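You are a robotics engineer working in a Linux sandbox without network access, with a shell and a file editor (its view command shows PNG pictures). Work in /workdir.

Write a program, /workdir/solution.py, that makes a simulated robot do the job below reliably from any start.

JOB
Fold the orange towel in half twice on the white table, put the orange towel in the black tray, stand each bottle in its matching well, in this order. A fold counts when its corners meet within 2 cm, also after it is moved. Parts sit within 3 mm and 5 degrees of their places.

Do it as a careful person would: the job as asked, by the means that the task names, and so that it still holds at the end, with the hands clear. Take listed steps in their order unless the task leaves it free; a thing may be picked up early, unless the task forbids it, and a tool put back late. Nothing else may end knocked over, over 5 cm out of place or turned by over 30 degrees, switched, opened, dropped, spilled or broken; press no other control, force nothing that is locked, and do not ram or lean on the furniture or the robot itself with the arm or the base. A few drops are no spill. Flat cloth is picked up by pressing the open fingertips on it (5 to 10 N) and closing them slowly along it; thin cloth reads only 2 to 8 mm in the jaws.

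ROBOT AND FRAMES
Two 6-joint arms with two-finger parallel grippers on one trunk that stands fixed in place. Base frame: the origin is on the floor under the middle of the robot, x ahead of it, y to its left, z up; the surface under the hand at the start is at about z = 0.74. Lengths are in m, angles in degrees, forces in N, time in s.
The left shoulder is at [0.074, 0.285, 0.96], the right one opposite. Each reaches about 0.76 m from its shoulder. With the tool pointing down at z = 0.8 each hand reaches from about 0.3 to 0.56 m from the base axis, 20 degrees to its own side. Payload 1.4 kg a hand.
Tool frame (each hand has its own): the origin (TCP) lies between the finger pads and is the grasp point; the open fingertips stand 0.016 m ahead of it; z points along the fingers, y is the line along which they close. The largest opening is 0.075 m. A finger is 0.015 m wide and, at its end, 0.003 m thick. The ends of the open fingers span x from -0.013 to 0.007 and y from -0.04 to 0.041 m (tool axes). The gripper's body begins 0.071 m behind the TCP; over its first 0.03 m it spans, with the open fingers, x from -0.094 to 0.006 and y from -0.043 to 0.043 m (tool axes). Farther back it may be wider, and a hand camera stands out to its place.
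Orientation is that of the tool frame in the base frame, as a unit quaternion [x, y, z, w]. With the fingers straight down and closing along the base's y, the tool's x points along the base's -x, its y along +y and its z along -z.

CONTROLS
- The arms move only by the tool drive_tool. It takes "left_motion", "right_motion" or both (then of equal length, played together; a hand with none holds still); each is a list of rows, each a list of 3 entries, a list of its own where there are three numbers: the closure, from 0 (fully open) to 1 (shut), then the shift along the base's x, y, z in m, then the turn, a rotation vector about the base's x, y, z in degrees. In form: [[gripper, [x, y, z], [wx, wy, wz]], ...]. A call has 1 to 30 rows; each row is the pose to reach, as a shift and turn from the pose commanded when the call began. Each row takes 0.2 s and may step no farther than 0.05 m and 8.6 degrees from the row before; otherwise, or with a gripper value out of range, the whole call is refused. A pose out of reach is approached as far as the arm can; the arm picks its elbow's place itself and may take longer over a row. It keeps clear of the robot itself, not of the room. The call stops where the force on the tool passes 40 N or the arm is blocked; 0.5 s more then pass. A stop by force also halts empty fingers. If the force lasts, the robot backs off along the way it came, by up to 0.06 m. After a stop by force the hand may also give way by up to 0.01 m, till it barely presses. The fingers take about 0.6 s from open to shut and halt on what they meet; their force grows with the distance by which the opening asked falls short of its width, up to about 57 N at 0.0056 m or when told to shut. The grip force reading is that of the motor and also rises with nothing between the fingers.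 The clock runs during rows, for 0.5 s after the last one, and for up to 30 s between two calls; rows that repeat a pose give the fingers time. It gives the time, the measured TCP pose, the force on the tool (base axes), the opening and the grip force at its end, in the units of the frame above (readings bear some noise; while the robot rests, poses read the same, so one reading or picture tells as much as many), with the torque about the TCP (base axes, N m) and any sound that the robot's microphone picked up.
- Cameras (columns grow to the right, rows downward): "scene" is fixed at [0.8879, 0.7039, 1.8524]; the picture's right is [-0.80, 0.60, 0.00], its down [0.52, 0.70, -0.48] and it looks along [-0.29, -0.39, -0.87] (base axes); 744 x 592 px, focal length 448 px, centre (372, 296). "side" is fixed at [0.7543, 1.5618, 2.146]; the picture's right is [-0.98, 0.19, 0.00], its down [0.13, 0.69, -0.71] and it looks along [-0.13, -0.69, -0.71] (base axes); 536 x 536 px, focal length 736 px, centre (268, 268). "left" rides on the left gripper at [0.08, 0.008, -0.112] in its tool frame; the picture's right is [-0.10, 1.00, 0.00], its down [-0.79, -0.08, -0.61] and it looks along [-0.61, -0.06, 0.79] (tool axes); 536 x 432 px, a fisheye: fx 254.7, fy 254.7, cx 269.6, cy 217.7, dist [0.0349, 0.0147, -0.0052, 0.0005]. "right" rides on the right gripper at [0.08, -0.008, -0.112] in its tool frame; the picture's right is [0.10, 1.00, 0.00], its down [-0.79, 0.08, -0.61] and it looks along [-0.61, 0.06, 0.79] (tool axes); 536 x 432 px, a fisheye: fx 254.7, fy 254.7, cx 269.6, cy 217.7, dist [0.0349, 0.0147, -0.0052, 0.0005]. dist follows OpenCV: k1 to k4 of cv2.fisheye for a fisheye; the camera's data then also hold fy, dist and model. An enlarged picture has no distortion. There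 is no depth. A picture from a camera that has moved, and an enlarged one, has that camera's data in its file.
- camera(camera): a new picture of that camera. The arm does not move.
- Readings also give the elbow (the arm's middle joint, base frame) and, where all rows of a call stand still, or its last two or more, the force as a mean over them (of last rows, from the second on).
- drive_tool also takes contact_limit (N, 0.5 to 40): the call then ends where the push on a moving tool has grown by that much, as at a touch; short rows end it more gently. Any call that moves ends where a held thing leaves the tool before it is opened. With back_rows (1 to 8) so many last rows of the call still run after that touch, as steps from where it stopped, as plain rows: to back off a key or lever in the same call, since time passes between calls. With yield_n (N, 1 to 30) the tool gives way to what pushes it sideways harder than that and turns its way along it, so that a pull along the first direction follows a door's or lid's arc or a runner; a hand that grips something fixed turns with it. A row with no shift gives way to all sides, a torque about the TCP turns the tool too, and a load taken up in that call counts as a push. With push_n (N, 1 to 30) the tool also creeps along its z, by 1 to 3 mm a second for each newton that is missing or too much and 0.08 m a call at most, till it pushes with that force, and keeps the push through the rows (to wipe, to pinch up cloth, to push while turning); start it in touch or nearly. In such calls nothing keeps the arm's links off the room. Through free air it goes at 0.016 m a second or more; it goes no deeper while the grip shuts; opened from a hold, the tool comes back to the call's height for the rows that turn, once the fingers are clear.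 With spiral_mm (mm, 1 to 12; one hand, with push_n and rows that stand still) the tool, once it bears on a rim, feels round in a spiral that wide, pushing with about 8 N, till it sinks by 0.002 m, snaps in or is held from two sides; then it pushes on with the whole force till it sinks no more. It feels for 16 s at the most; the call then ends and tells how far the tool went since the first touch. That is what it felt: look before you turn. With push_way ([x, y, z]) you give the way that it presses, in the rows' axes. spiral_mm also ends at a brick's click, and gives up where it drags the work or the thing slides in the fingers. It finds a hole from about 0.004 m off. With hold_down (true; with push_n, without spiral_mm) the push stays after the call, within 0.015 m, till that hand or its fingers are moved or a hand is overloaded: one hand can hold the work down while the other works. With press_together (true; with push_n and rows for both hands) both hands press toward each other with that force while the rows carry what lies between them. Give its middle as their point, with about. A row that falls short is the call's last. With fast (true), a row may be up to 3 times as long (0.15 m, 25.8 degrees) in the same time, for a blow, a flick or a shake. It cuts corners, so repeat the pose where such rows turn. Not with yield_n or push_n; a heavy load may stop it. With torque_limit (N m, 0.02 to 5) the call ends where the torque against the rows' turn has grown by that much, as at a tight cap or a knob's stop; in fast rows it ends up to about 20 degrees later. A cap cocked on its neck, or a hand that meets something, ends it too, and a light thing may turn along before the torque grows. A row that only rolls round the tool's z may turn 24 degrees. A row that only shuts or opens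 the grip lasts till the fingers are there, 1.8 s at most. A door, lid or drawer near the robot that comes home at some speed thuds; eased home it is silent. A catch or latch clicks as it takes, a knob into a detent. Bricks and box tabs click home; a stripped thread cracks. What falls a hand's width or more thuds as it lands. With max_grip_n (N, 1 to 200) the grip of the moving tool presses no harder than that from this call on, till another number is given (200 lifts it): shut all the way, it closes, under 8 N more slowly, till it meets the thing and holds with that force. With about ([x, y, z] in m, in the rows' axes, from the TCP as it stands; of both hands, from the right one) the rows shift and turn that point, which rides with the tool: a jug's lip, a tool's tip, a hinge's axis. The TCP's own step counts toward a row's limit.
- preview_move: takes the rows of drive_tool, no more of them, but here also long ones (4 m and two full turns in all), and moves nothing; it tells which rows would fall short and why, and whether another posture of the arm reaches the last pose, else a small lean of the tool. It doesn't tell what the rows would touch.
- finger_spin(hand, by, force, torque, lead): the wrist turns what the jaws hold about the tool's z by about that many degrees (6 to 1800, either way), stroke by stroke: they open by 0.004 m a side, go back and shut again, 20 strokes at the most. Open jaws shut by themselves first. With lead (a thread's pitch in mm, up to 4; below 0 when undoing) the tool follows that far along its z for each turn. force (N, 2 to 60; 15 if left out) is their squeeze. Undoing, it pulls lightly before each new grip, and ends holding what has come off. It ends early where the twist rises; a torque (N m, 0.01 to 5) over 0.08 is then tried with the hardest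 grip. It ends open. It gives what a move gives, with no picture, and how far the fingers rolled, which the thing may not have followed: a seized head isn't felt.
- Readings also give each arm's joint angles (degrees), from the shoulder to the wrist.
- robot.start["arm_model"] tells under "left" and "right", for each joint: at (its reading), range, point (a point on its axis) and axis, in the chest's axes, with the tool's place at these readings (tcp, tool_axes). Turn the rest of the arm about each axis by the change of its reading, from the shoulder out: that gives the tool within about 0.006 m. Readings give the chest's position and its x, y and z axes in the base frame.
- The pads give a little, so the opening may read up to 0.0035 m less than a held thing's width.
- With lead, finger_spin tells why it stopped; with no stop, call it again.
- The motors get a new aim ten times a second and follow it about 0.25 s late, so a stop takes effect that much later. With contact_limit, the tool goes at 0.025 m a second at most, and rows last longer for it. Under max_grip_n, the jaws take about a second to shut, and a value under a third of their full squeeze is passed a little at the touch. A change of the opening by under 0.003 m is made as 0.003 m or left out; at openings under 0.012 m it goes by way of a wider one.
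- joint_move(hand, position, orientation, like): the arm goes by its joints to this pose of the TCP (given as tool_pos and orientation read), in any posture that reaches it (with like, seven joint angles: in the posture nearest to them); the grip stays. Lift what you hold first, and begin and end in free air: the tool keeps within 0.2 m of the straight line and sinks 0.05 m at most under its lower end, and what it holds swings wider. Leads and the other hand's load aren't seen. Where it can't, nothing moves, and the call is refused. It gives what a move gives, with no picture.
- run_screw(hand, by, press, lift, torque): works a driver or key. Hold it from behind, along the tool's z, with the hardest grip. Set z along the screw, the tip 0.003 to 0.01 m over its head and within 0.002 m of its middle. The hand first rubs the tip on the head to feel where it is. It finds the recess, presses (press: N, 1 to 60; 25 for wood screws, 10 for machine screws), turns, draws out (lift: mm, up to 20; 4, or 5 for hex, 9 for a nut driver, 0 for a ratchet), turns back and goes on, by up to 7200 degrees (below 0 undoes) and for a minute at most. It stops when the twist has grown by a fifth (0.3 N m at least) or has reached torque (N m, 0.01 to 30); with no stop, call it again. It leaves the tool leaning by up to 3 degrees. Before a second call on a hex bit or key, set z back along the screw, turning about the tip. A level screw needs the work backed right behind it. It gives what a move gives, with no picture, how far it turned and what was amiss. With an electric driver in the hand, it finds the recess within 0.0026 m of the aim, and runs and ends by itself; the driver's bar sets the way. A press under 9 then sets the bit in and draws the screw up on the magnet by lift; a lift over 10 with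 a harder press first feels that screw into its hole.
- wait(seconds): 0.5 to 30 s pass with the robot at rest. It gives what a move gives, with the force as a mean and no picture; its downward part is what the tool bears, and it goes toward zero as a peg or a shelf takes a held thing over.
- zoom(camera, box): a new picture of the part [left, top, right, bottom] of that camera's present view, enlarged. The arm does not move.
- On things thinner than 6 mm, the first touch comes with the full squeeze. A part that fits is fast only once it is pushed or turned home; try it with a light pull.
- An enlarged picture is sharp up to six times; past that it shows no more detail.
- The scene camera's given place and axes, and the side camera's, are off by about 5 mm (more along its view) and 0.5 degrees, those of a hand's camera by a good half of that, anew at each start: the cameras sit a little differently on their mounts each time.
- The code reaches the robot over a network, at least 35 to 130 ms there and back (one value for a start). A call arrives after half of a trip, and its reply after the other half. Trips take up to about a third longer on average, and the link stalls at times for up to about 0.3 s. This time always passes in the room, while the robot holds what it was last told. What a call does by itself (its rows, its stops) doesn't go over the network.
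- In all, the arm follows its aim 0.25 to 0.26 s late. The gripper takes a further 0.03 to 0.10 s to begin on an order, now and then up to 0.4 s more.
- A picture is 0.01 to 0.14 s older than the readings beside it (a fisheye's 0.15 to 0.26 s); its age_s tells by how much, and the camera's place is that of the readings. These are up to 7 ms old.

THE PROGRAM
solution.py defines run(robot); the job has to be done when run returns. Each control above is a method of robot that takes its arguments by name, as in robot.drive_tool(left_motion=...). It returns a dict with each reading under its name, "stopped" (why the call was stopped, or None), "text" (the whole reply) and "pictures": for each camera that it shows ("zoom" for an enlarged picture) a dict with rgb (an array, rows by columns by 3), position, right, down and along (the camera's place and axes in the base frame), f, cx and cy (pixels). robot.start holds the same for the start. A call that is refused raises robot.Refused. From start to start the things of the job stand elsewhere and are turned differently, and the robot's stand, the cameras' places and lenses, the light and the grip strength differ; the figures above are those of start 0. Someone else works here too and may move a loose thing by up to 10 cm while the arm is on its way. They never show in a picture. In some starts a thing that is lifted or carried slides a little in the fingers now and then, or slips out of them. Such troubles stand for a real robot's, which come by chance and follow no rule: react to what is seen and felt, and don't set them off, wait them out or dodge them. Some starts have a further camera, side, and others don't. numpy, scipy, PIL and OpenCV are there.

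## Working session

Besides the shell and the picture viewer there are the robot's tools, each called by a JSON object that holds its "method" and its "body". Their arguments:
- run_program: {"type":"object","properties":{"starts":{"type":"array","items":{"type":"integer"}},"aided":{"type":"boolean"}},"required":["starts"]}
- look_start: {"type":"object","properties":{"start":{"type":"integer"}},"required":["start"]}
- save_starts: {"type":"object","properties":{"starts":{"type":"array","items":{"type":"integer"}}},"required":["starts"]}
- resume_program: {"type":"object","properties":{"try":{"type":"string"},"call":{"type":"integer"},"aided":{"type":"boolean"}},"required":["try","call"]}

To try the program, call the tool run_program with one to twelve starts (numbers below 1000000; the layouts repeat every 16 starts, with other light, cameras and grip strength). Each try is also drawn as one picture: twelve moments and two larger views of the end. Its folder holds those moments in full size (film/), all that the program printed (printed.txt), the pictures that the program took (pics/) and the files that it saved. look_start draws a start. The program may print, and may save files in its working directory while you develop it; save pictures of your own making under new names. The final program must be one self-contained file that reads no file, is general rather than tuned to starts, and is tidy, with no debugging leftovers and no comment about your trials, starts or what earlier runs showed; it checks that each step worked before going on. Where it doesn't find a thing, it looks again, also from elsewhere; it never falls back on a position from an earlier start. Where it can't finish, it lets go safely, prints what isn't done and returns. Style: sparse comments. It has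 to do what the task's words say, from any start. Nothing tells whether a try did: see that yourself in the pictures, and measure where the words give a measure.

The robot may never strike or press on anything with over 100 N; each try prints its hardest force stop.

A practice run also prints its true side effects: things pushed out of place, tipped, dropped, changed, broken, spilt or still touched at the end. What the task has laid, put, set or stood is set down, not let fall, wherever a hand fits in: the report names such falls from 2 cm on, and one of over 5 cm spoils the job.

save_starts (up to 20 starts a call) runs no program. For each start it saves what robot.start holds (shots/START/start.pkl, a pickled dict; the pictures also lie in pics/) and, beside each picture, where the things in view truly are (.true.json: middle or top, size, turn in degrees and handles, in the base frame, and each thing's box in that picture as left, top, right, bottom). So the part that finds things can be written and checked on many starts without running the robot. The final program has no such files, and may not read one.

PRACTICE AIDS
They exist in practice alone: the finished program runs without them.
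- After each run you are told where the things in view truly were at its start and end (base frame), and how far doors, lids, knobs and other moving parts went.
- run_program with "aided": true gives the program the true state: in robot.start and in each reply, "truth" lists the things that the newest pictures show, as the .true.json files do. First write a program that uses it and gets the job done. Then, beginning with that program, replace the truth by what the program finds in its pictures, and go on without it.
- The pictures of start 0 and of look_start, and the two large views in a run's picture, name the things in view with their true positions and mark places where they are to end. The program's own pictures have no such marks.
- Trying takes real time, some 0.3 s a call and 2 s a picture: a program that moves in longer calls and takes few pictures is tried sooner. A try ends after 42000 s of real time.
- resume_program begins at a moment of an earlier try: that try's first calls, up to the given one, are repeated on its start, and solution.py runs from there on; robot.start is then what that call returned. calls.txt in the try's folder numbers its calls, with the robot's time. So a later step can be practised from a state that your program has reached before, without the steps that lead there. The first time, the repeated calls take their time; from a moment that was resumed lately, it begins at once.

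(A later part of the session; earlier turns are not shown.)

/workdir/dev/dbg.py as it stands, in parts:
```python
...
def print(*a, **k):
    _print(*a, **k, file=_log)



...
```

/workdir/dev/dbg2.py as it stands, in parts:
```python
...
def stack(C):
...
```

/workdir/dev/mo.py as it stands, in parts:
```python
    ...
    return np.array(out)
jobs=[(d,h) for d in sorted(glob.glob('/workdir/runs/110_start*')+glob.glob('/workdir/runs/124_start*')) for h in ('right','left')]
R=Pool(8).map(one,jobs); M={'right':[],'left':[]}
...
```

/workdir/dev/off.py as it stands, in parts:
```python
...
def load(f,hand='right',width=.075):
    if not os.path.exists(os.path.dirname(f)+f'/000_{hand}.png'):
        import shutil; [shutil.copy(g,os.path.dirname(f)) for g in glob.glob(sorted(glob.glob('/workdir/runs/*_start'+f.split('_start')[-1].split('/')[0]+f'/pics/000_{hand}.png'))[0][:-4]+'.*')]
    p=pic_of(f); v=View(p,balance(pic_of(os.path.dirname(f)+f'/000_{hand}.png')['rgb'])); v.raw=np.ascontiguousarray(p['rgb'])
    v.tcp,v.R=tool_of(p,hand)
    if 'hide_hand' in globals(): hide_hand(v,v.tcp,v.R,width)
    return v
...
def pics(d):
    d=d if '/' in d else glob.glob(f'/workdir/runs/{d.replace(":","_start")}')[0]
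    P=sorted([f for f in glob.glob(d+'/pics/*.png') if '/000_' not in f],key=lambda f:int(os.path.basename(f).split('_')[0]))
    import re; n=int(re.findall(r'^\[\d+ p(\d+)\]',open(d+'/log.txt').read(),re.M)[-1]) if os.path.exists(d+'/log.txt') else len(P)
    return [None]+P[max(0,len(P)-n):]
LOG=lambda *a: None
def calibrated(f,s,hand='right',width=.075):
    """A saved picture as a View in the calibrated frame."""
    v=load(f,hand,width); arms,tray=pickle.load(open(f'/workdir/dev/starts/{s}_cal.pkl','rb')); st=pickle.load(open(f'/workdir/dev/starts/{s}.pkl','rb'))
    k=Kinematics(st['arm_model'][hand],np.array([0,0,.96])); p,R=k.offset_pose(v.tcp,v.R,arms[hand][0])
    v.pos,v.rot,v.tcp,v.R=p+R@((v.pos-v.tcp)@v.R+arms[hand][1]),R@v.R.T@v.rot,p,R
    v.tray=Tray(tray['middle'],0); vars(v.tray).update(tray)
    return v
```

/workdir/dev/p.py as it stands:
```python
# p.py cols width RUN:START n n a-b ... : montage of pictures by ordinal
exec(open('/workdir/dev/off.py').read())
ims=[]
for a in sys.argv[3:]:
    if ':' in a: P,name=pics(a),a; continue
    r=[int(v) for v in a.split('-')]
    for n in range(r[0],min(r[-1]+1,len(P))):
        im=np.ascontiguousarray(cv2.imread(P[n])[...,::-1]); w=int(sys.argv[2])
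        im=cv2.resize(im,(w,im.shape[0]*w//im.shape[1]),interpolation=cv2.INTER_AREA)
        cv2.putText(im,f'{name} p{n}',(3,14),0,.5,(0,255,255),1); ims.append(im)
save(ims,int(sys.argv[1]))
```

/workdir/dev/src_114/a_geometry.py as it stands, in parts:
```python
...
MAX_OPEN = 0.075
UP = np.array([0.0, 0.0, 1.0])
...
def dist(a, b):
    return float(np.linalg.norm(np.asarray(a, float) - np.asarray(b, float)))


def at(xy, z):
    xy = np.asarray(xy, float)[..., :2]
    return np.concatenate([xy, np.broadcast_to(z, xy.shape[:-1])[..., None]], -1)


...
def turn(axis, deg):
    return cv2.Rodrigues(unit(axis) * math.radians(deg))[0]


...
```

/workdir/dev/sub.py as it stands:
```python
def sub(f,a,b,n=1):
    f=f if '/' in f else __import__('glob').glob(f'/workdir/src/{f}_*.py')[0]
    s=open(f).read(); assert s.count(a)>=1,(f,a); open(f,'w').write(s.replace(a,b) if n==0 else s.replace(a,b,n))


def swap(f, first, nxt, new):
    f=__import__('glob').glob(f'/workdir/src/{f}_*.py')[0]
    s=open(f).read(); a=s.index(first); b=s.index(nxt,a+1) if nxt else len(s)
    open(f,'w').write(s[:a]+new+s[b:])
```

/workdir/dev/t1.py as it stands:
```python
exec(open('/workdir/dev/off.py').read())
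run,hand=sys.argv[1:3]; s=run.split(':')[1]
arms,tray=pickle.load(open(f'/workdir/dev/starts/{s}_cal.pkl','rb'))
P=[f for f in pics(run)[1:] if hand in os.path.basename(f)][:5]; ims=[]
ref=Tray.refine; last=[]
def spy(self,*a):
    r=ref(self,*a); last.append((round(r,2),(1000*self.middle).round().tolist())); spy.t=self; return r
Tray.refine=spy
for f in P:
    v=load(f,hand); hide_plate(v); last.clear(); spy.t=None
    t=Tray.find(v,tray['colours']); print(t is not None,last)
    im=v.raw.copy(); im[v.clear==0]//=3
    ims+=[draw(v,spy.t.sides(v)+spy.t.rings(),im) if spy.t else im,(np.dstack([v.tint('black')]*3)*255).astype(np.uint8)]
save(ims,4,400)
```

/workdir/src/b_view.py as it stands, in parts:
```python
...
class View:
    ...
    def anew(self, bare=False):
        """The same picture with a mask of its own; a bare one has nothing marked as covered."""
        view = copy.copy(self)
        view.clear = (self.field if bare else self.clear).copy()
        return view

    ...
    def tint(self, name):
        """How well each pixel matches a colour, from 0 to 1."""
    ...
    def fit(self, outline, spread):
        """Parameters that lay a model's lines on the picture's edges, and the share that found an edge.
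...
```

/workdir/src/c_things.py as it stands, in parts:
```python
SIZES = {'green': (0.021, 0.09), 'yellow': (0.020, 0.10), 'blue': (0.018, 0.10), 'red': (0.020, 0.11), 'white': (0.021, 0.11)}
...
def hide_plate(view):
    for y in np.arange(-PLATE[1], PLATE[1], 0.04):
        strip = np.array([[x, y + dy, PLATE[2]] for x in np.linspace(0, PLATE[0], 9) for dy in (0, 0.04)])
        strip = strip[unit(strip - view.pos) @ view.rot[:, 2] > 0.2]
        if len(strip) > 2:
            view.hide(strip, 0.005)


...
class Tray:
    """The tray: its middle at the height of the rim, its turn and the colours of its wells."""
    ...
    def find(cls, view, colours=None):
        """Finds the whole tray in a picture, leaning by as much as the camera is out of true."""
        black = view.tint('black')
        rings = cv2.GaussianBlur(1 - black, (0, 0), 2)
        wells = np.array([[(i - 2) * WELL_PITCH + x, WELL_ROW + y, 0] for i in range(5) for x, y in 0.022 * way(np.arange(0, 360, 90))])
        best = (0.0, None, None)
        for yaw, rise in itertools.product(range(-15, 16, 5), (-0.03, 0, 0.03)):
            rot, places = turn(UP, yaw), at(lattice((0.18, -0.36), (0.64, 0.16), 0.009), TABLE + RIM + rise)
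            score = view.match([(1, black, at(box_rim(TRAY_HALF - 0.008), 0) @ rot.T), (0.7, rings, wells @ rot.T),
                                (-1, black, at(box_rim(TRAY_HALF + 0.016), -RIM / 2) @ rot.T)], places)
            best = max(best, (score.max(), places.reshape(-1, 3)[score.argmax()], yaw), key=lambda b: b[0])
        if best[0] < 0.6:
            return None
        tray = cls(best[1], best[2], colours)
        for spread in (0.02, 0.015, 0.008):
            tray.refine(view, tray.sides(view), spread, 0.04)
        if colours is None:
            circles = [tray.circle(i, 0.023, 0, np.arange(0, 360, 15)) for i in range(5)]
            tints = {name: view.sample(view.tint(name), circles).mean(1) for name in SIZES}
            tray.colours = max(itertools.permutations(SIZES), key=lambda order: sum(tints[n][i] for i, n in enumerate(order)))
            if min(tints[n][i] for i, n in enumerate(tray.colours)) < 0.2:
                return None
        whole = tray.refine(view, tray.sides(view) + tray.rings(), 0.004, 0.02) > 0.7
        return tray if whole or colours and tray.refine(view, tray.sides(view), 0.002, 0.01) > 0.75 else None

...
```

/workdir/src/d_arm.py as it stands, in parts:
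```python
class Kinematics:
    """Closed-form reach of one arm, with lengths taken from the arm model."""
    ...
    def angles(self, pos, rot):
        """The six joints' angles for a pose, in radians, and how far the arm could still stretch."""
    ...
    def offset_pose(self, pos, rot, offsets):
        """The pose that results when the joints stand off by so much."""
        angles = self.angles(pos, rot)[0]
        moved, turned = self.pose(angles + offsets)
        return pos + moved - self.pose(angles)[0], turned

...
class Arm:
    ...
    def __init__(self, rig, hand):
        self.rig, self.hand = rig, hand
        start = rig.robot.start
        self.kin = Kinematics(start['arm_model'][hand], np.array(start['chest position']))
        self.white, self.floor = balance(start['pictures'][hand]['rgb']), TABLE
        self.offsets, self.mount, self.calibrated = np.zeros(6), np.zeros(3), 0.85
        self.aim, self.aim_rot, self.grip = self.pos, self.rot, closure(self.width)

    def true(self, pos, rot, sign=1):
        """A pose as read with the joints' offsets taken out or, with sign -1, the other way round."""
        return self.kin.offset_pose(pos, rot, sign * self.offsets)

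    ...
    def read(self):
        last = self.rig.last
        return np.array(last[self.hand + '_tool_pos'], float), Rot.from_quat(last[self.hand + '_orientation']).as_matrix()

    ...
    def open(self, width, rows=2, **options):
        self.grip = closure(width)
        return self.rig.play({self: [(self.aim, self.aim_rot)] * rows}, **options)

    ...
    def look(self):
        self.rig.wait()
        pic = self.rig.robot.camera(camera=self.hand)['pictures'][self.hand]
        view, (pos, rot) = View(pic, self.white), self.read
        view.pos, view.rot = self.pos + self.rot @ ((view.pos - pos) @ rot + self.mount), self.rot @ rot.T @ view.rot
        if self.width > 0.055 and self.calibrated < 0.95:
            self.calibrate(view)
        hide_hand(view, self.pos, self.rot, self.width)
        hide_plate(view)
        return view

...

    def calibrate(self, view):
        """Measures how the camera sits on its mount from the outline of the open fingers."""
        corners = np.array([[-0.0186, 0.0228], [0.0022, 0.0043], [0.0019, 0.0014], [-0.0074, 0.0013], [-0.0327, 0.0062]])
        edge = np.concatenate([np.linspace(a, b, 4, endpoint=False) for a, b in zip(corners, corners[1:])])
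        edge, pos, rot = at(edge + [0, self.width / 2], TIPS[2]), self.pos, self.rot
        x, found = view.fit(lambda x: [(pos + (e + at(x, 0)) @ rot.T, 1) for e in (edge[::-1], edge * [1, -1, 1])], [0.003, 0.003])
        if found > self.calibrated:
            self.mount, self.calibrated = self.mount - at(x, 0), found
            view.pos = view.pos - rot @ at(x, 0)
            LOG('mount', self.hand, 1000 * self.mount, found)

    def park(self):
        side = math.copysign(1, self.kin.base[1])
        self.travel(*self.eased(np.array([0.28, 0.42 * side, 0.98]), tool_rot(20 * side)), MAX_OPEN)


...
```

View /tmp/m.png

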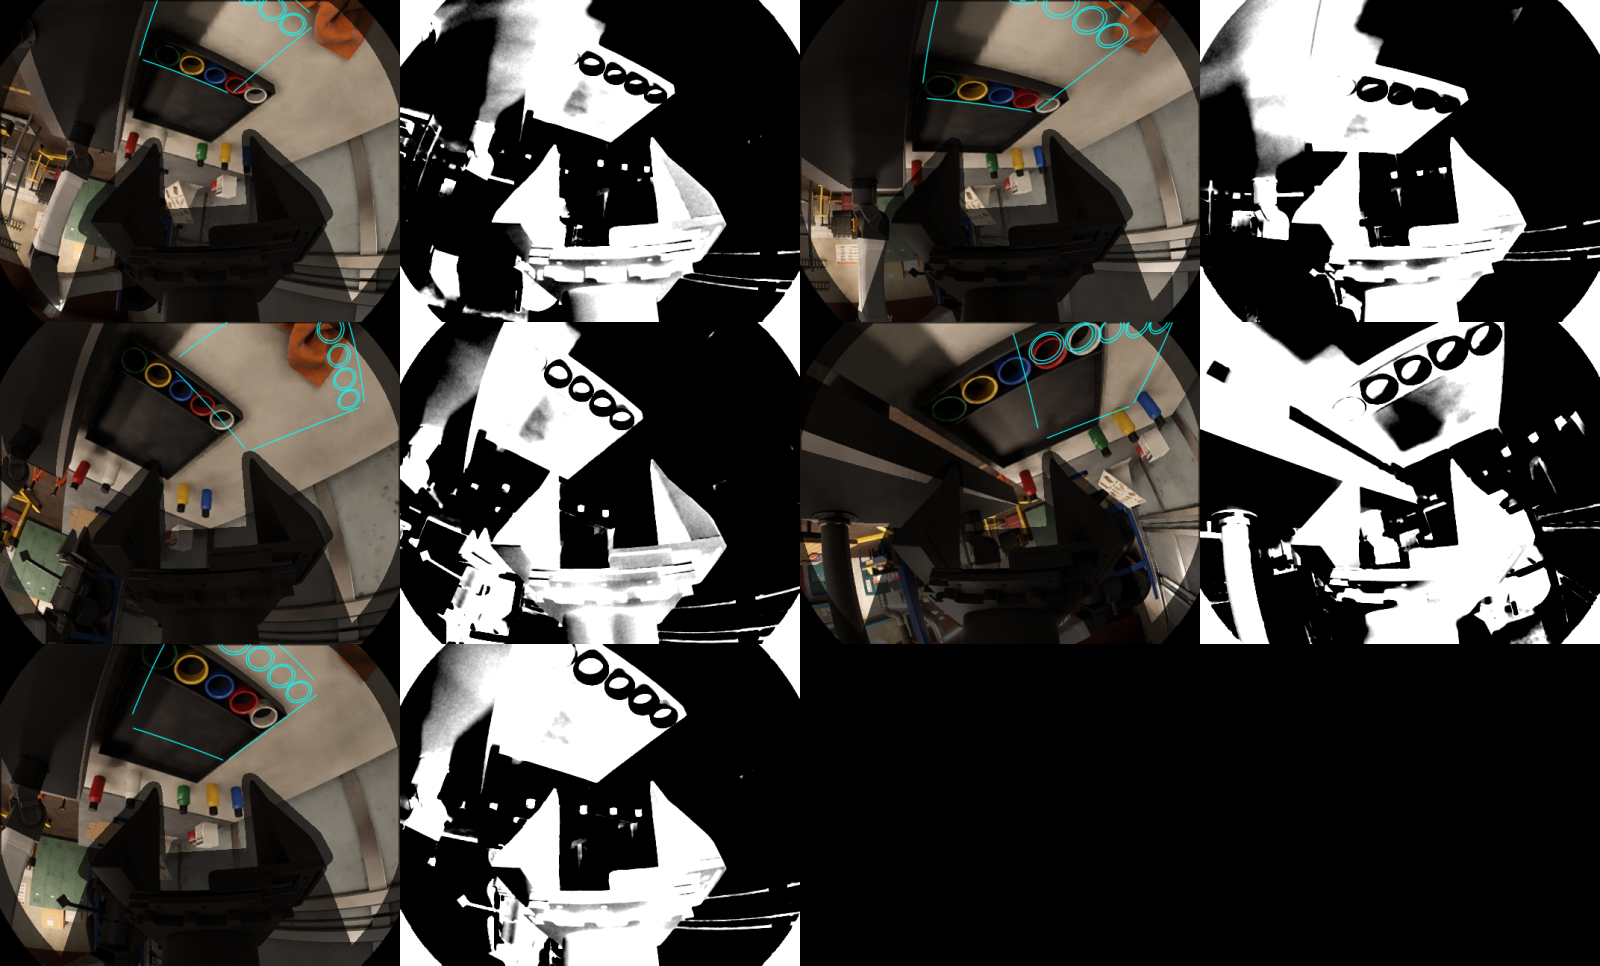

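```bash
cd /workdir && cp -r src dev/src_124 && cat dev/sub.py && python3 - <<'E'
exec(open('dev/sub.py').read())
sub('c','''        rings = cv2.GaussianBlur(1 - black, (0, 0), 2)
''','''        vivid = np.max([view.tint(name) for name in SIZES if name != 'white'], 0)
        rings = cv2.GaussianBlur(0.5 * (1 - black) + 1.5 * cv2.dilate(vivid, np.ones((5, 5))), (0, 0), 2)
''')
sub('c','(0.7, rings, wells @ rot.T)','(1, rings, wells @ rot.T)')
swap('d','    def calibrate(self, view):','    def park(self):','''    def calibrate(self, view):
        """Measures how the camera sits on its mount from the outline of the open fingers."""
        corners = np.array([[-0.0179, 0.0228], [0.0029, 0.0043], [0.0026, 0.0014], [-0.0067, 0.0013], [-0.032, 0.0062]])
        edge = np.concatenate([np.linspace(a, b, 4, endpoint=False) for a, b in zip(corners, corners[1:])])
        edge, pos, rot = at(edge + [0, MAX_OPEN / 2], 0.0185), self.pos, self.rot
        x, found = view.fit(lambda x: [(pos + (e + x) @ rot.T, 1) for e in (edge[::-1], edge * [1, -1, 1])], [0.004, 0.004, 0.005])
        if found > self.calibrated:
            self.mount, self.calibrated = self.mount - x, found
            view.pos = view.pos - rot @ x
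            LOG('mount', self.hand, 1000 * self.mount, found)

''')
sub('d',"if self.width > 0.055 and self.calibrated < 0.95:","if self.width > MAX_OPEN - 0.002 and self.calibrated < 0.92:")
sub('d',"np.zeros(6), np.zeros(3), 0.85","np.zeros(6), np.zeros(3), 0.8")
E
cat > dev/t2.py <<'E'
exec(open('/workdir/dev/off.py').read())
from multiprocessing import Pool
def one(a):
    d,hand=a; s=d.split('start')[-1]
    arms,tray=pickle.load(open(f'/workdir/dev/starts/{s}_cal.pkl','rb')); out=[]
    P=[f for f in pics(d)[1:12] if hand in os.path.basename(f)]
    for k,f in enumerate(P[:3]):
        v=load(f,hand); hide_plate(v)
        t=Tray.find(v,tray['colours'] if k or hand=='left' else None); out.append(t and round(1000*dist(t.middle,tray['middle'])) )
    return out
jobs=[(d,h) for d in sorted(glob.glob('/workdir/runs/124_start*')) for h in ('right','left')]
t=time.time()
for (d,h),o in zip(jobs,Pool(2).map(one,jobs)): print(d.split('/')[-1],h[0],o,end=' | ')
print(time.time()-t)
E
OMP_NUM_THREADS=1 python3 dev/t2.py; python3 dev/t1.py 124:21 left
```

```text
def sub(f,a,b,n=1):
    f=f if '/' in f else __import__('glob').glob(f'/workdir/src/{f}_*.py')[0]
    s=open(f).read(); assert s.count(a)>=1,(f,a); open(f,'w').write(s.replace(a,b) if n==0 else s.replace(a,b,n))


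def swap(f, first, nxt, new):
    f=__import__('glob').glob(f'/workdir/src/{f}_*.py')[0]
    s=open(f).read(); a=s.index(first); b=s.index(nxt,a+1) if nxt else len(s)
    open(f,'w').write(s[:a]+new+s[b:])
124_start16 r [19, 19, 12] | 124_start16 l [12, 11, 10] | 124_start17 r [18, 15, 17] | 124_start17 l [2, 9, 1] | 124_start19 r [14, 24, 12] | 124_start19 l [48, 29, 43] | 124_start20 r [13, 18, 20] | 124_start20 l [25, 25, 21] | 124_start21 r [27, 31, 20] | 124_start21 l [25, 30, 22] | 124_start22 r [31, 28, 35] | 124_start22 l [25, 18, 15] | 124_start24 r [16, 19, 17] | 124_start24 l [7, 10, 8] | 124_start25 r [23, 25, 17] | 124_start25 l [14, 25, 17] | 124_start28 r [36, 20, 31] | 124_start28 l [51, 66, 74] | 124_start29 r [22, 26, 26] | 124_start29 l [19, 15, 17] | 124_start30 r [40, 32, 34] | 124_start30 l [20, 15, 21] | 124_start31 r [14, 12, 19] | 124_start31 l [28, 33, 24] | 18.99810242652893
True [(0.97, [336.0, -199.0, 778.0]), (0.97, [336.0, -199.0, 778.0]), (0.97, [336.0, -199.0, 778.0]), (0.94, [332.0, -194.0, 782.0])]
True [(0.95, [309.0, -186.0, 798.0]), (0.95, [309.0, -185.0, 798.0]), (0.95, [309.0, -185.0, 798.0]), (0.88, [322.0, -188.0, 793.0])]
True [(1.0, [333.0, -194.0, 779.0]), (0.99, [333.0, -194.0, 779.0]), (0.99, [333.0, -194.0, 779.0]), (1.0, [334.0, -193.0, 780.0])]
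True [(1.0, [321.0, -194.0, 785.0]), (1.0, [321.0, -194.0, 785.0]), (1.0, [320.0, -194.0, 785.0]), (1.0, [321.0, -192.0, 786.0])]
True [(0.95, [326.0, -199.0, 781.0]), (1.0, [329.0, -200.0, 780.0]), (1.0, [329.0, -200.0, 780.0]), (0.98, [323.0, -197.0, 784.0])]
```

```bash
cd /workdir && ls runs/124_start28/ runs/124_start28/pics | head -20; cat > dev/c1.py <<'E'
exec(open('/workdir/dev/off.py').read())
from multiprocessing import Pool
import re
corners = np.array([[-0.0179, 0.0228], [0.0029, 0.0043], [0.0026, 0.0014], [-0.0067, 0.0013], [-0.032, 0.0062]])
edge = at(np.concatenate([np.linspace(a, b, 4, endpoint=False) for a, b in zip(corners, corners[1:])])+[0,.0375],.0185)
def one(d):
    s=d.split('start')[-1]; arms,tray=pickle.load(open(f'/workdir/dev/starts/{s}_cal.pkl','rb')); st=pickle.load(open(f'/workdir/dev/starts/{s}.pkl','rb'))
    P=pics(d); res={'run':d,'model':st['arm_model'],'views':[]}
    for hand in ('right','left'):
        V=[load(f,hand) for f in P[1:12] if hand in os.path.basename(f)]
        fits=[v.anew(True).fit(lambda x:[(v.tcp+(e+x)@v.R.T,1) for e in (edge[::-1],edge*[1,-1,1])],[.004,.004,.005]) for v in V[:4]]
        x=max(fits,key=lambda f:f[1])[0]
        for v in V:
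            v.pos=v.pos-v.R@x; hide_plate(v); t=Tray.find(v,tray['colours'])
            if t: res['views'].append((hand,(v.tcp,v.R),(t.middle-v.tcp)@v.R,v.R.T@t.rot))
    res['est']=tray['middle']
    return res
D=sorted(glob.glob('/workdir/runs/124_start*')+glob.glob('/workdir/runs/110_start*'))
pickle.dump(Pool(2).map(one,D),open('/workdir/dev/cal_views.pkl','wb'))
E
OMP_NUM_THREADS=1 python3 dev/c1.py; python3 -c "
import json,glob
for s in (0,1,2,3,4,12,14):
    j=json.load(open(glob.glob(f'/workdir/shots/{s}/pics/*scene.true.json')[0])); t=[x for x in (j if isinstance(j,list) else j['things']) if x['name']=='black tray'][0]; print(s,t['centre'],t['yaw'])
"
```

```text
runs/124_start28/:
calls.txt
film
film.png
log.txt
marks.pkl
pics
printed.txt
solution.py

runs/124_start28/pics:
000_left.json
000_left.png
000_right.json
000_right.png
000_scene.json
000_scene.png
000_side.json
000_side.png
005_right.jsonTraceback (most recent call last):
  File "<string>", line 4, in <module>
    j=json.load(open(glob.glob(f'/workdir/shots/{s}/pics/*scene.true.json')[0])); t=[x for x in (j if isinstance(j,list) else j['things']) if x['name']=='black tray'][0]; print(s,t['centre'],t['yaw'])
                                                                                                                                                                                   ~^^^^^^^^^^
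KeyError: 'centre'
```

```bash
cd /workdir && python3 -c "
import json,glob
for s in (0,1,2,3,4,5,6,7,8,9,10,11,12,13,14,15):
    for f in glob.glob(f'/workdir/shots/{s}/pics/*.true.json'):
        j=json.load(open(f)); t=[x for x in (j if isinstance(j,list) else j['things']) if x['name']=='black tray' and 'centre' in x]
        if t: print(s,t[0]['centre'],t[0]['yaw']); break
"; cat > dev/c2.py <<'E'
exec(open('/workdir/dev/off.py').read())
R=pickle.load(open('/workdir/dev/cal_views.pkl','rb'))
LAY=np.array([(.195,.03),(.245,.03),(.145,.13),(.295,-.02),(.145,-.02),(.195,.08),(.245,.13),(.295,.08)])+[.175,-.155]
for r in R:
    r['true']=LAY[np.linalg.norm(LAY-r['est'][:2],axis=1).argmin()]
    r['kin']={h:Kinematics(r['model'][h],np.array([0,0,.96])) for h in ('right','left')}
def grav(kin,read):
    a=kin.angles(*read)[0]; s=np.sin(np.cumsum(a[1:4]))
    return np.array([s[0],s[1],s[2],np.sin(a[4]),1.0])
def resid(r,x,G,truth,ys=2):
    level=turn(UP,0 if truth else x[14]); mid=at(r['true'] if truth else x[12:14],.77); rows=[x[:12]/.03,x[14:]/ys]
    for hand,read,middle,rot in r['views']:
        i=hand=='left'; kin=r['kin'][hand]
        pos,turned=kin.offset_pose(*read,x[6*i:6*i+6]+G@grav(kin,read))
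        rows+=[(pos+turned@middle-mid)/.003,cv2.Rodrigues(turned@rot@level.T)[0].ravel()/[.01,.01,.005]]
    return np.concatenate(rows)
def solve(r,G,truth,ys=2):
    x=np.concatenate([np.zeros(12),r['est'][:2],[0]]); return least_squares(lambda x:resid(r,x,G,truth,ys),x,loss='soft_l1',f_scale=2).x
if __name__=='__main__':
  G=np.zeros((6,5))
  for ys in (2,.5):
    E=[]
    for r in R:
        x=solve(r,G,False,ys); E.append([*(1000*(x[12:14]-r['true'])),x[14],np.abs(resid(r,x,G,False)[13:]).mean()])
    E=np.array(E); print(ys,'mean',E.mean(0),'sd',E.std(0),'max',np.abs(E).max(0))
  X=[solve(r,G,True) for r in R]
  res=np.concatenate([resid(r,x,G,True)[13:].reshape(-1,6) for r,x in zip(R,X)])*[3,3,3,.57,.57,.29]
  print('with truth rms',res.std(0),'mean',res.mean(0)); O=np.degrees(np.array(X)[:,:12]); print('offsets mean',O.mean(0),'\nsd',O.std(0))
E
OMP_NUM_THREADS=1 python3 dev/c2.py
```

```text
0 [0.37, -0.125, 0.755] -90.0
1 [0.42, -0.125, 0.755] -90.0
2 [0.32, -0.025, 0.755] -90.0
3 [0.42, -0.125, 0.755] -90.0
4 [0.47, -0.175, 0.755] -90.0
5 [0.32, -0.175, 0.755] -90.0
6 [0.42, -0.125, 0.755] -90.0
7 [0.37, -0.075, 0.755] -90.0
8 [0.42, -0.025, 0.755] -90.0
9 [0.47, -0.175, 0.755] -90.0
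10 [0.32, -0.025, 0.755] -90.0
11 [0.47, -0.075, 0.755] -90.0
12 [0.47, -0.075, 0.755] -90.0
13 [0.47, -0.175, 0.755] -90.0
14 [0.47, -0.075, 0.755] -90.0
15 [0.37, -0.075, 0.755] -90.0
2 mean [1.6149 3.0305 0.9416 0.5308] sd [7.022  6.4494 1.0186 0.2353] max [16.1649 19.6815  3.6804  1.4869]
0.5 mean [1.522  1.5571 0.6739 0.5447] sd [7.0662 5.2926 0.8253 0.2341] max [16.2861 15.097   3.0271  1.4869]
with truth rms [3.0227 2.9553 3.2638 0.6227 0.4986 0.3091] mean [ 0.3193 -0.4331 -0.2201  0.359   0.0321  0.0547]
offsets mean [-0.1367 -0.3968 -0.5819  0.6257  0.0808 -0.4086  0.7445  0.1267  0.071   1.306   0.2911  0.3416] 
sd [0.6006 0.9837 0.4383 1.0302 1.1211 2.4516 0.7241 1.0224 0.6245 1.3824 1.023  2.0147]
```

```bash
cd /workdir && cat > dev/c3.py <<'E'
exec(open('/workdir/dev/c2.py').read().replace("__name__=='__main__'","False"))
def fit(mask):
    G=np.zeros((6,5)); idx=np.argwhere(mask)
    A=[];b=[];N=len(R)
    for k,r in enumerate(R):
        x=solve(r,G,True); f0=resid(r,x,G,True); w=1/np.sqrt(np.sqrt(1+(f0/2)**2))
        J=np.stack([(resid(r,x+1e-4*e,G,True)-f0)/1e-4 for e in np.eye(15)[:12]],1)
        Jg=[]
        for i,j in idx:
            g=G.copy(); g[i,j]=1e-4; Jg.append((resid(r,x,g,True)-f0)/1e-4)
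        row=np.zeros((len(f0),12*N+len(idx))); row[:,12*k:12*k+12]=J; row[:,12*N:]=np.array(Jg).T
        A.append(row*w[:,None]); b.append(-f0*w)
    A,b=np.vstack(A),np.concatenate(b); s=np.linalg.lstsq(A,b,rcond=None)[0]
    G[mask]=s[12*N:]; sd=np.sqrt(np.diag(np.linalg.inv(A.T@A)))[12*N:]
    print('G deg',dict(zip(map(lambda t:f'{t[0]}{t[1]}',idx),zip(np.degrees(G[mask]).round(2).tolist(),np.degrees(sd).round(2).tolist()))))
    X=[solve(r,G,True) for r in R]
    res=np.concatenate([resid(r,x,G,True)[13:].reshape(-1,6) for r,x in zip(R,X)])*[3,3,3,.57,.57,.29]
    print(' rms',res.std(0).round(2),'offs sd',np.degrees(np.array(X)[:,:12]).std(0).round(1))
    E=np.array([[*(1000*(x[12:14]-r['true'])),x[14]] for r in R for x in [solve(r,G,False)]]); print(' free: mean',E.mean(0).round(1),'sd',E.std(0).round(1))
m=np.zeros((6,5),bool); m[1,[0,1,4]]=m[2,[1,4]]=m[3,[2,4]]=m[4,3]=True; fit(m)
E
OMP_NUM_THREADS=1 python3 dev/c3.py
```

```text
G deg {'10': (0.28, 0.09), '11': (2.73, 2.94), '14': (-2.69, 2.87), '21': (1.29, 2.2), '24': (-1.64, 2.16), '32': (0.54, 0.22), '34': (0.75, 0.28), '43': (-0.1, 0.06)}
 rms [2.97 2.92 3.1  0.61 0.49 0.31] offs sd [0.6 1.  0.4 1.  1.1 2.4 0.7 1.  0.6 1.4 1.  2. ]
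 free: mean [0.8 2.8 0.9] sd [7.  6.3 1. ]
```

```bash
cd /workdir && awk '/^\[1336/,/^\[1632/' runs/124_start21/log.txt | grep -v "raw\|regard\|lower \[\|sight\|spot\|inspect\|straddle\|route\|sunk\|hover" | cut -c1-190 | head -48; grep -l "meet the other" runs/1[012]*/log.txt;  python3 dev/p.py 4 400 124:21 252-259
```

```text
[1336 p250] snap (419 22 743) (-1 -5 6) (416 379 747) (9 -11 8)
[1338 p250] press [ 0.4 -1.   4.9] (-0.7000 1.1000 7.9000)
[1344 p251] shape 0.5487 0.0000 (((373 222) (708 203) (713 202) (385 229)) 0.5000)
[1344 p251] oblong (0.1911 0.3965) 0.9231 87.3203
[1345 p252] snap (373 222 746) (12 7 9) (708 203 743) (5 -1 6)
[1345 p252] stage take2
[1354 p254] touch right floor 0.7436 miss [-2.2 -0.1] False (-2.4000 -5.0000 8.4000)
[1355 p254] shut right [8.5 8.5 7.1] (-1.5000 -1.1000 4.5000)
[1356 p254] held right 0.0041
[1357 p254] call left astray [ 0.4  0.3 59.5] 0.5000 left hand out of reach, approached as far as the arm can: row 5 (row 5: the arm would meet the other arm; short by 0.03 m and 0.0 degrees
[1358 p254] call left astray [  0.6   0.3 102. ] 0.5000 left hand out of reach, approached as far as the arm can: row 1 (row 1: the arm would meet the other arm; short by 0.024 m and 0.0 deg
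[1361 p255] call left astray [ 27.3  -9.2 118.3] 0.5000 left hand out of reach, approached as far as the arm can: row 1 (row 1: the arm would meet the other arm; short by 0.018 m and 0.0 deg
[1362 p255] call left astray [ 27.2  -9.2 158.3] 0.5000 left hand out of reach, approached as far as the arm can: row 1 (row 1: the arm would meet the other arm; short by 0.008 m and 0.0 deg
[1364 p256] setback the hand did not get down to the table
[1367 p256] call left astray [ 1.4 -1.1 26.2] 0.2000 left hand out of reach, approached as far as the arm can: row 2 (row 2: the arm would meet the other arm; short by 0.026 m and 0.0 degree
[1368 p256] call left astray [-4.2  0.2 44.5] 2.0000 left hand out of reach, approached as far as the arm can: row 1 (row 1: the arm would meet the other arm; short by 0.023 m and 1.0 degree
[1375 p258] touch left floor 0.7446 miss [0.6 7.9] False (-3.1000 1.6000 12.2000)
[1380 p259] touch left floor 0.7453 miss [-0.2  1.7] False (-0.4000 -0.2000 6.7000)
[1381 p259] shut left [ 7.3 -6.3  4.8] (0.0000 0.2000 4.8000)
[1382 p259] held left 0.0090
[1382 p259] insets (0.0225 0.0309) 0.1519 86.2839 (27.9999 28.5660)
[1383 p260] snap (388 208 763) (-8 2 20) (706 204 743) (3 -1 7)
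[1386 p261] snap (422 166 743) (4 -1 7) (238 191 927) (-6 1 20)
[1389 p262] lower right [0.41   0.0454] ()
[1391 p263] lower left [0.41   0.1969] (([0.4225 0.1658] 0.4102))
[1391 p263] edge 0.1545 92.7006
[1395 p264] lower right None [ 0.6 -0.3 -2.2]
[1397 p265] lower left [-0.8  6.5] [-1.5  2.   0.2]
[1398 p265] tips (([-7.2 24.2 27.7] 0.0036 -19 28) ([-41.  -30.7  19.4] 0.0073 -26 29))
[1399 p266] snap ALL 50 (423 166 743) ((3 -1 7) (-47 2 21) (-41 3 43))
[1404 p267] snap ALL 15 (423 166 743) ((3 -1 5) (6 11 21) (-6 2 25))
[1406 p267] stage stow
[1412 p269] shape 0.2726 0.0000 (((423 169) (424 166) (428 165) (433 178)) 0.2800)
[1412 p269] oblong (0.1929 0.1942) 0.9274 91.8954
[1413 p270] snap ALL 15 (424 166 743) ((4 -1 6) (9 12 13) (-1 3 22))
[1415 p270] press [ 0.1 -1.3 12.6] (-2.0000 2.5000 10.2000)
[1423 p272] shape 0.2860 0.0000 (((562 68) (558 67) (557 63) (569 57)) 0.2700)
[1423 p272] oblong (0.1947 0.2048) 0.9140 83.0278
[1424 p273] snap ALL 15 (558 67 743) ((-1 -4 6) (11 -10 13) (4 1 22))
[1426 p273] press [ 1.5 -1.  12.9] (-3.3000 0.8000 6.4000)
[1434 p275] shape 0.2835 0.0000 (((382 81) (383 82) (379 85) (372 73)) 0.2700)
[1434 p275] oblong (0.1942 0.2050) 0.9076 82.3933
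[1435 p276] snap ALL 14 (383 82 743) ((-4 3 6) (-11 -9 12) (-1 -1 21))
[1437 p276] press [ 0.1 -0.7 12.2] (-7.4000 3.0000 6.8000)
[1445 p278] shape 0.2801 0.0000 (((368 51) (369 53) (365 55) (359 42)) 0.2700)
[1445 p278] oblong (0.1928 0.2024) 0.9150 90.0000
[1446 p279] snap ALL 15 (369 53 743) ((-4 2 6) (-10 -11 13) (-1 -2 21))
[1458 p282] touch right floor 0.7434 miss [-5.6 -3.1] False (0.3000 -0.5000 4.3000)
runs/124_start21/log.txt
```

View /tmp/m.png

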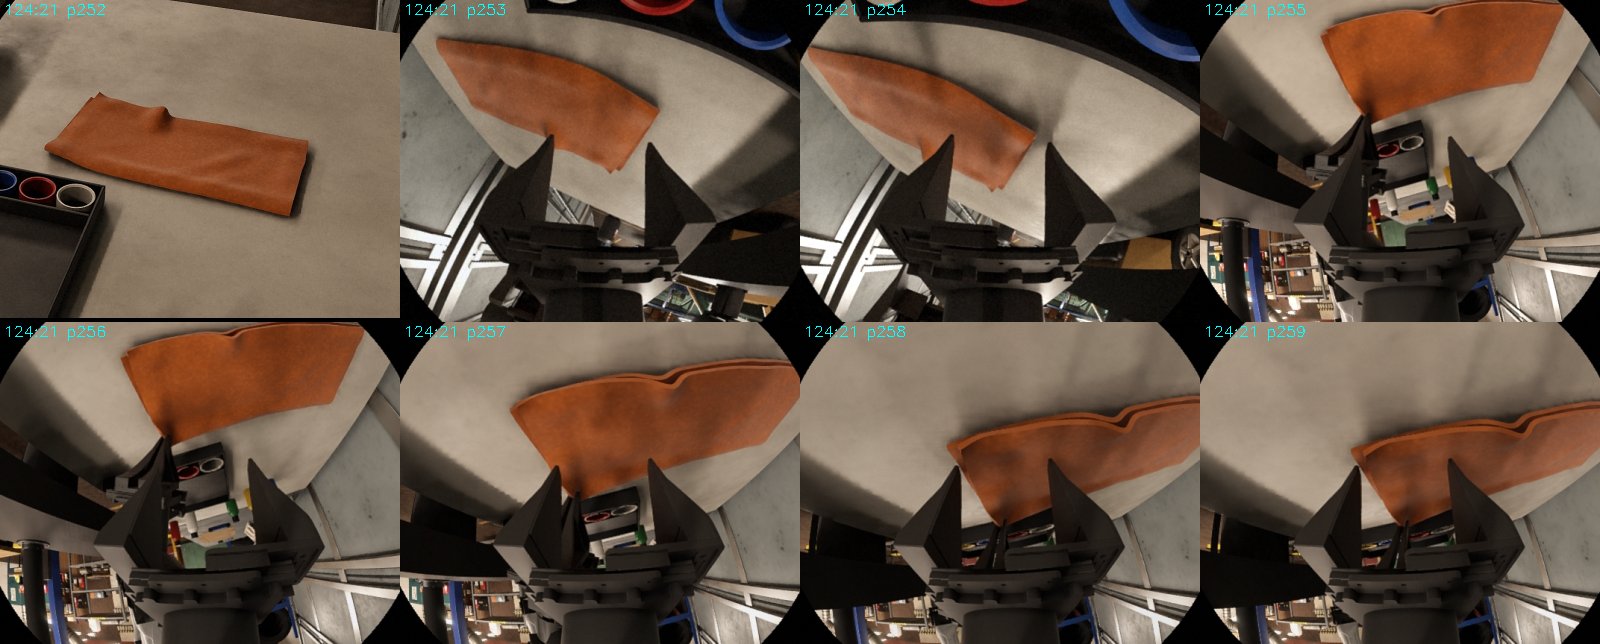

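```bash
cd /workdir && awk '/^\[1458/,/stage bottles/' runs/124_start21/log.txt | grep -v "raw" | cut -c1-190 | head -48; python3 dev/p.py 5 330 124:21 279 281-290
```

```text
[1458 p282] touch right floor 0.7434 miss [-5.6 -3.1] False (0.3000 -0.5000 4.3000)
[1463 p283] touch right floor 0.7421 miss [1.4159 0.459 ] False (0.4000 -0.7000 3.7000)
[1465 p283] shut right [-1.8  3.   0.4] (-1.2000 -2.0000 4.8000)
[1466 p283] held right 0.0098
[1467 p284] snap ALL 17 (369 58 753) ((-3 -5 24) (-8 -15 24) (1 -6 40))
[1469 p285] snap (338 -186 836) (11 10 14) (372 -114 747) (-28 -61 87)
[1471 p286] snap (267 -290 780) (-6 -10 5) (325 -186 747) (-51 -103 49)
[1474 p287] snap (266 -314 749) (7 7 25) (325 -187 747) (-53 -114 4)
[1475 p287] stage settle
[1481 p290] snap (274 -322 747) (4 8 8) (273 -302 747) (52 115 0)
[1481 p290] stowed [ -95.3 -113.9] [111.1 106.2] 0.2394 0.7767
[1481 p290] stage bottles
```

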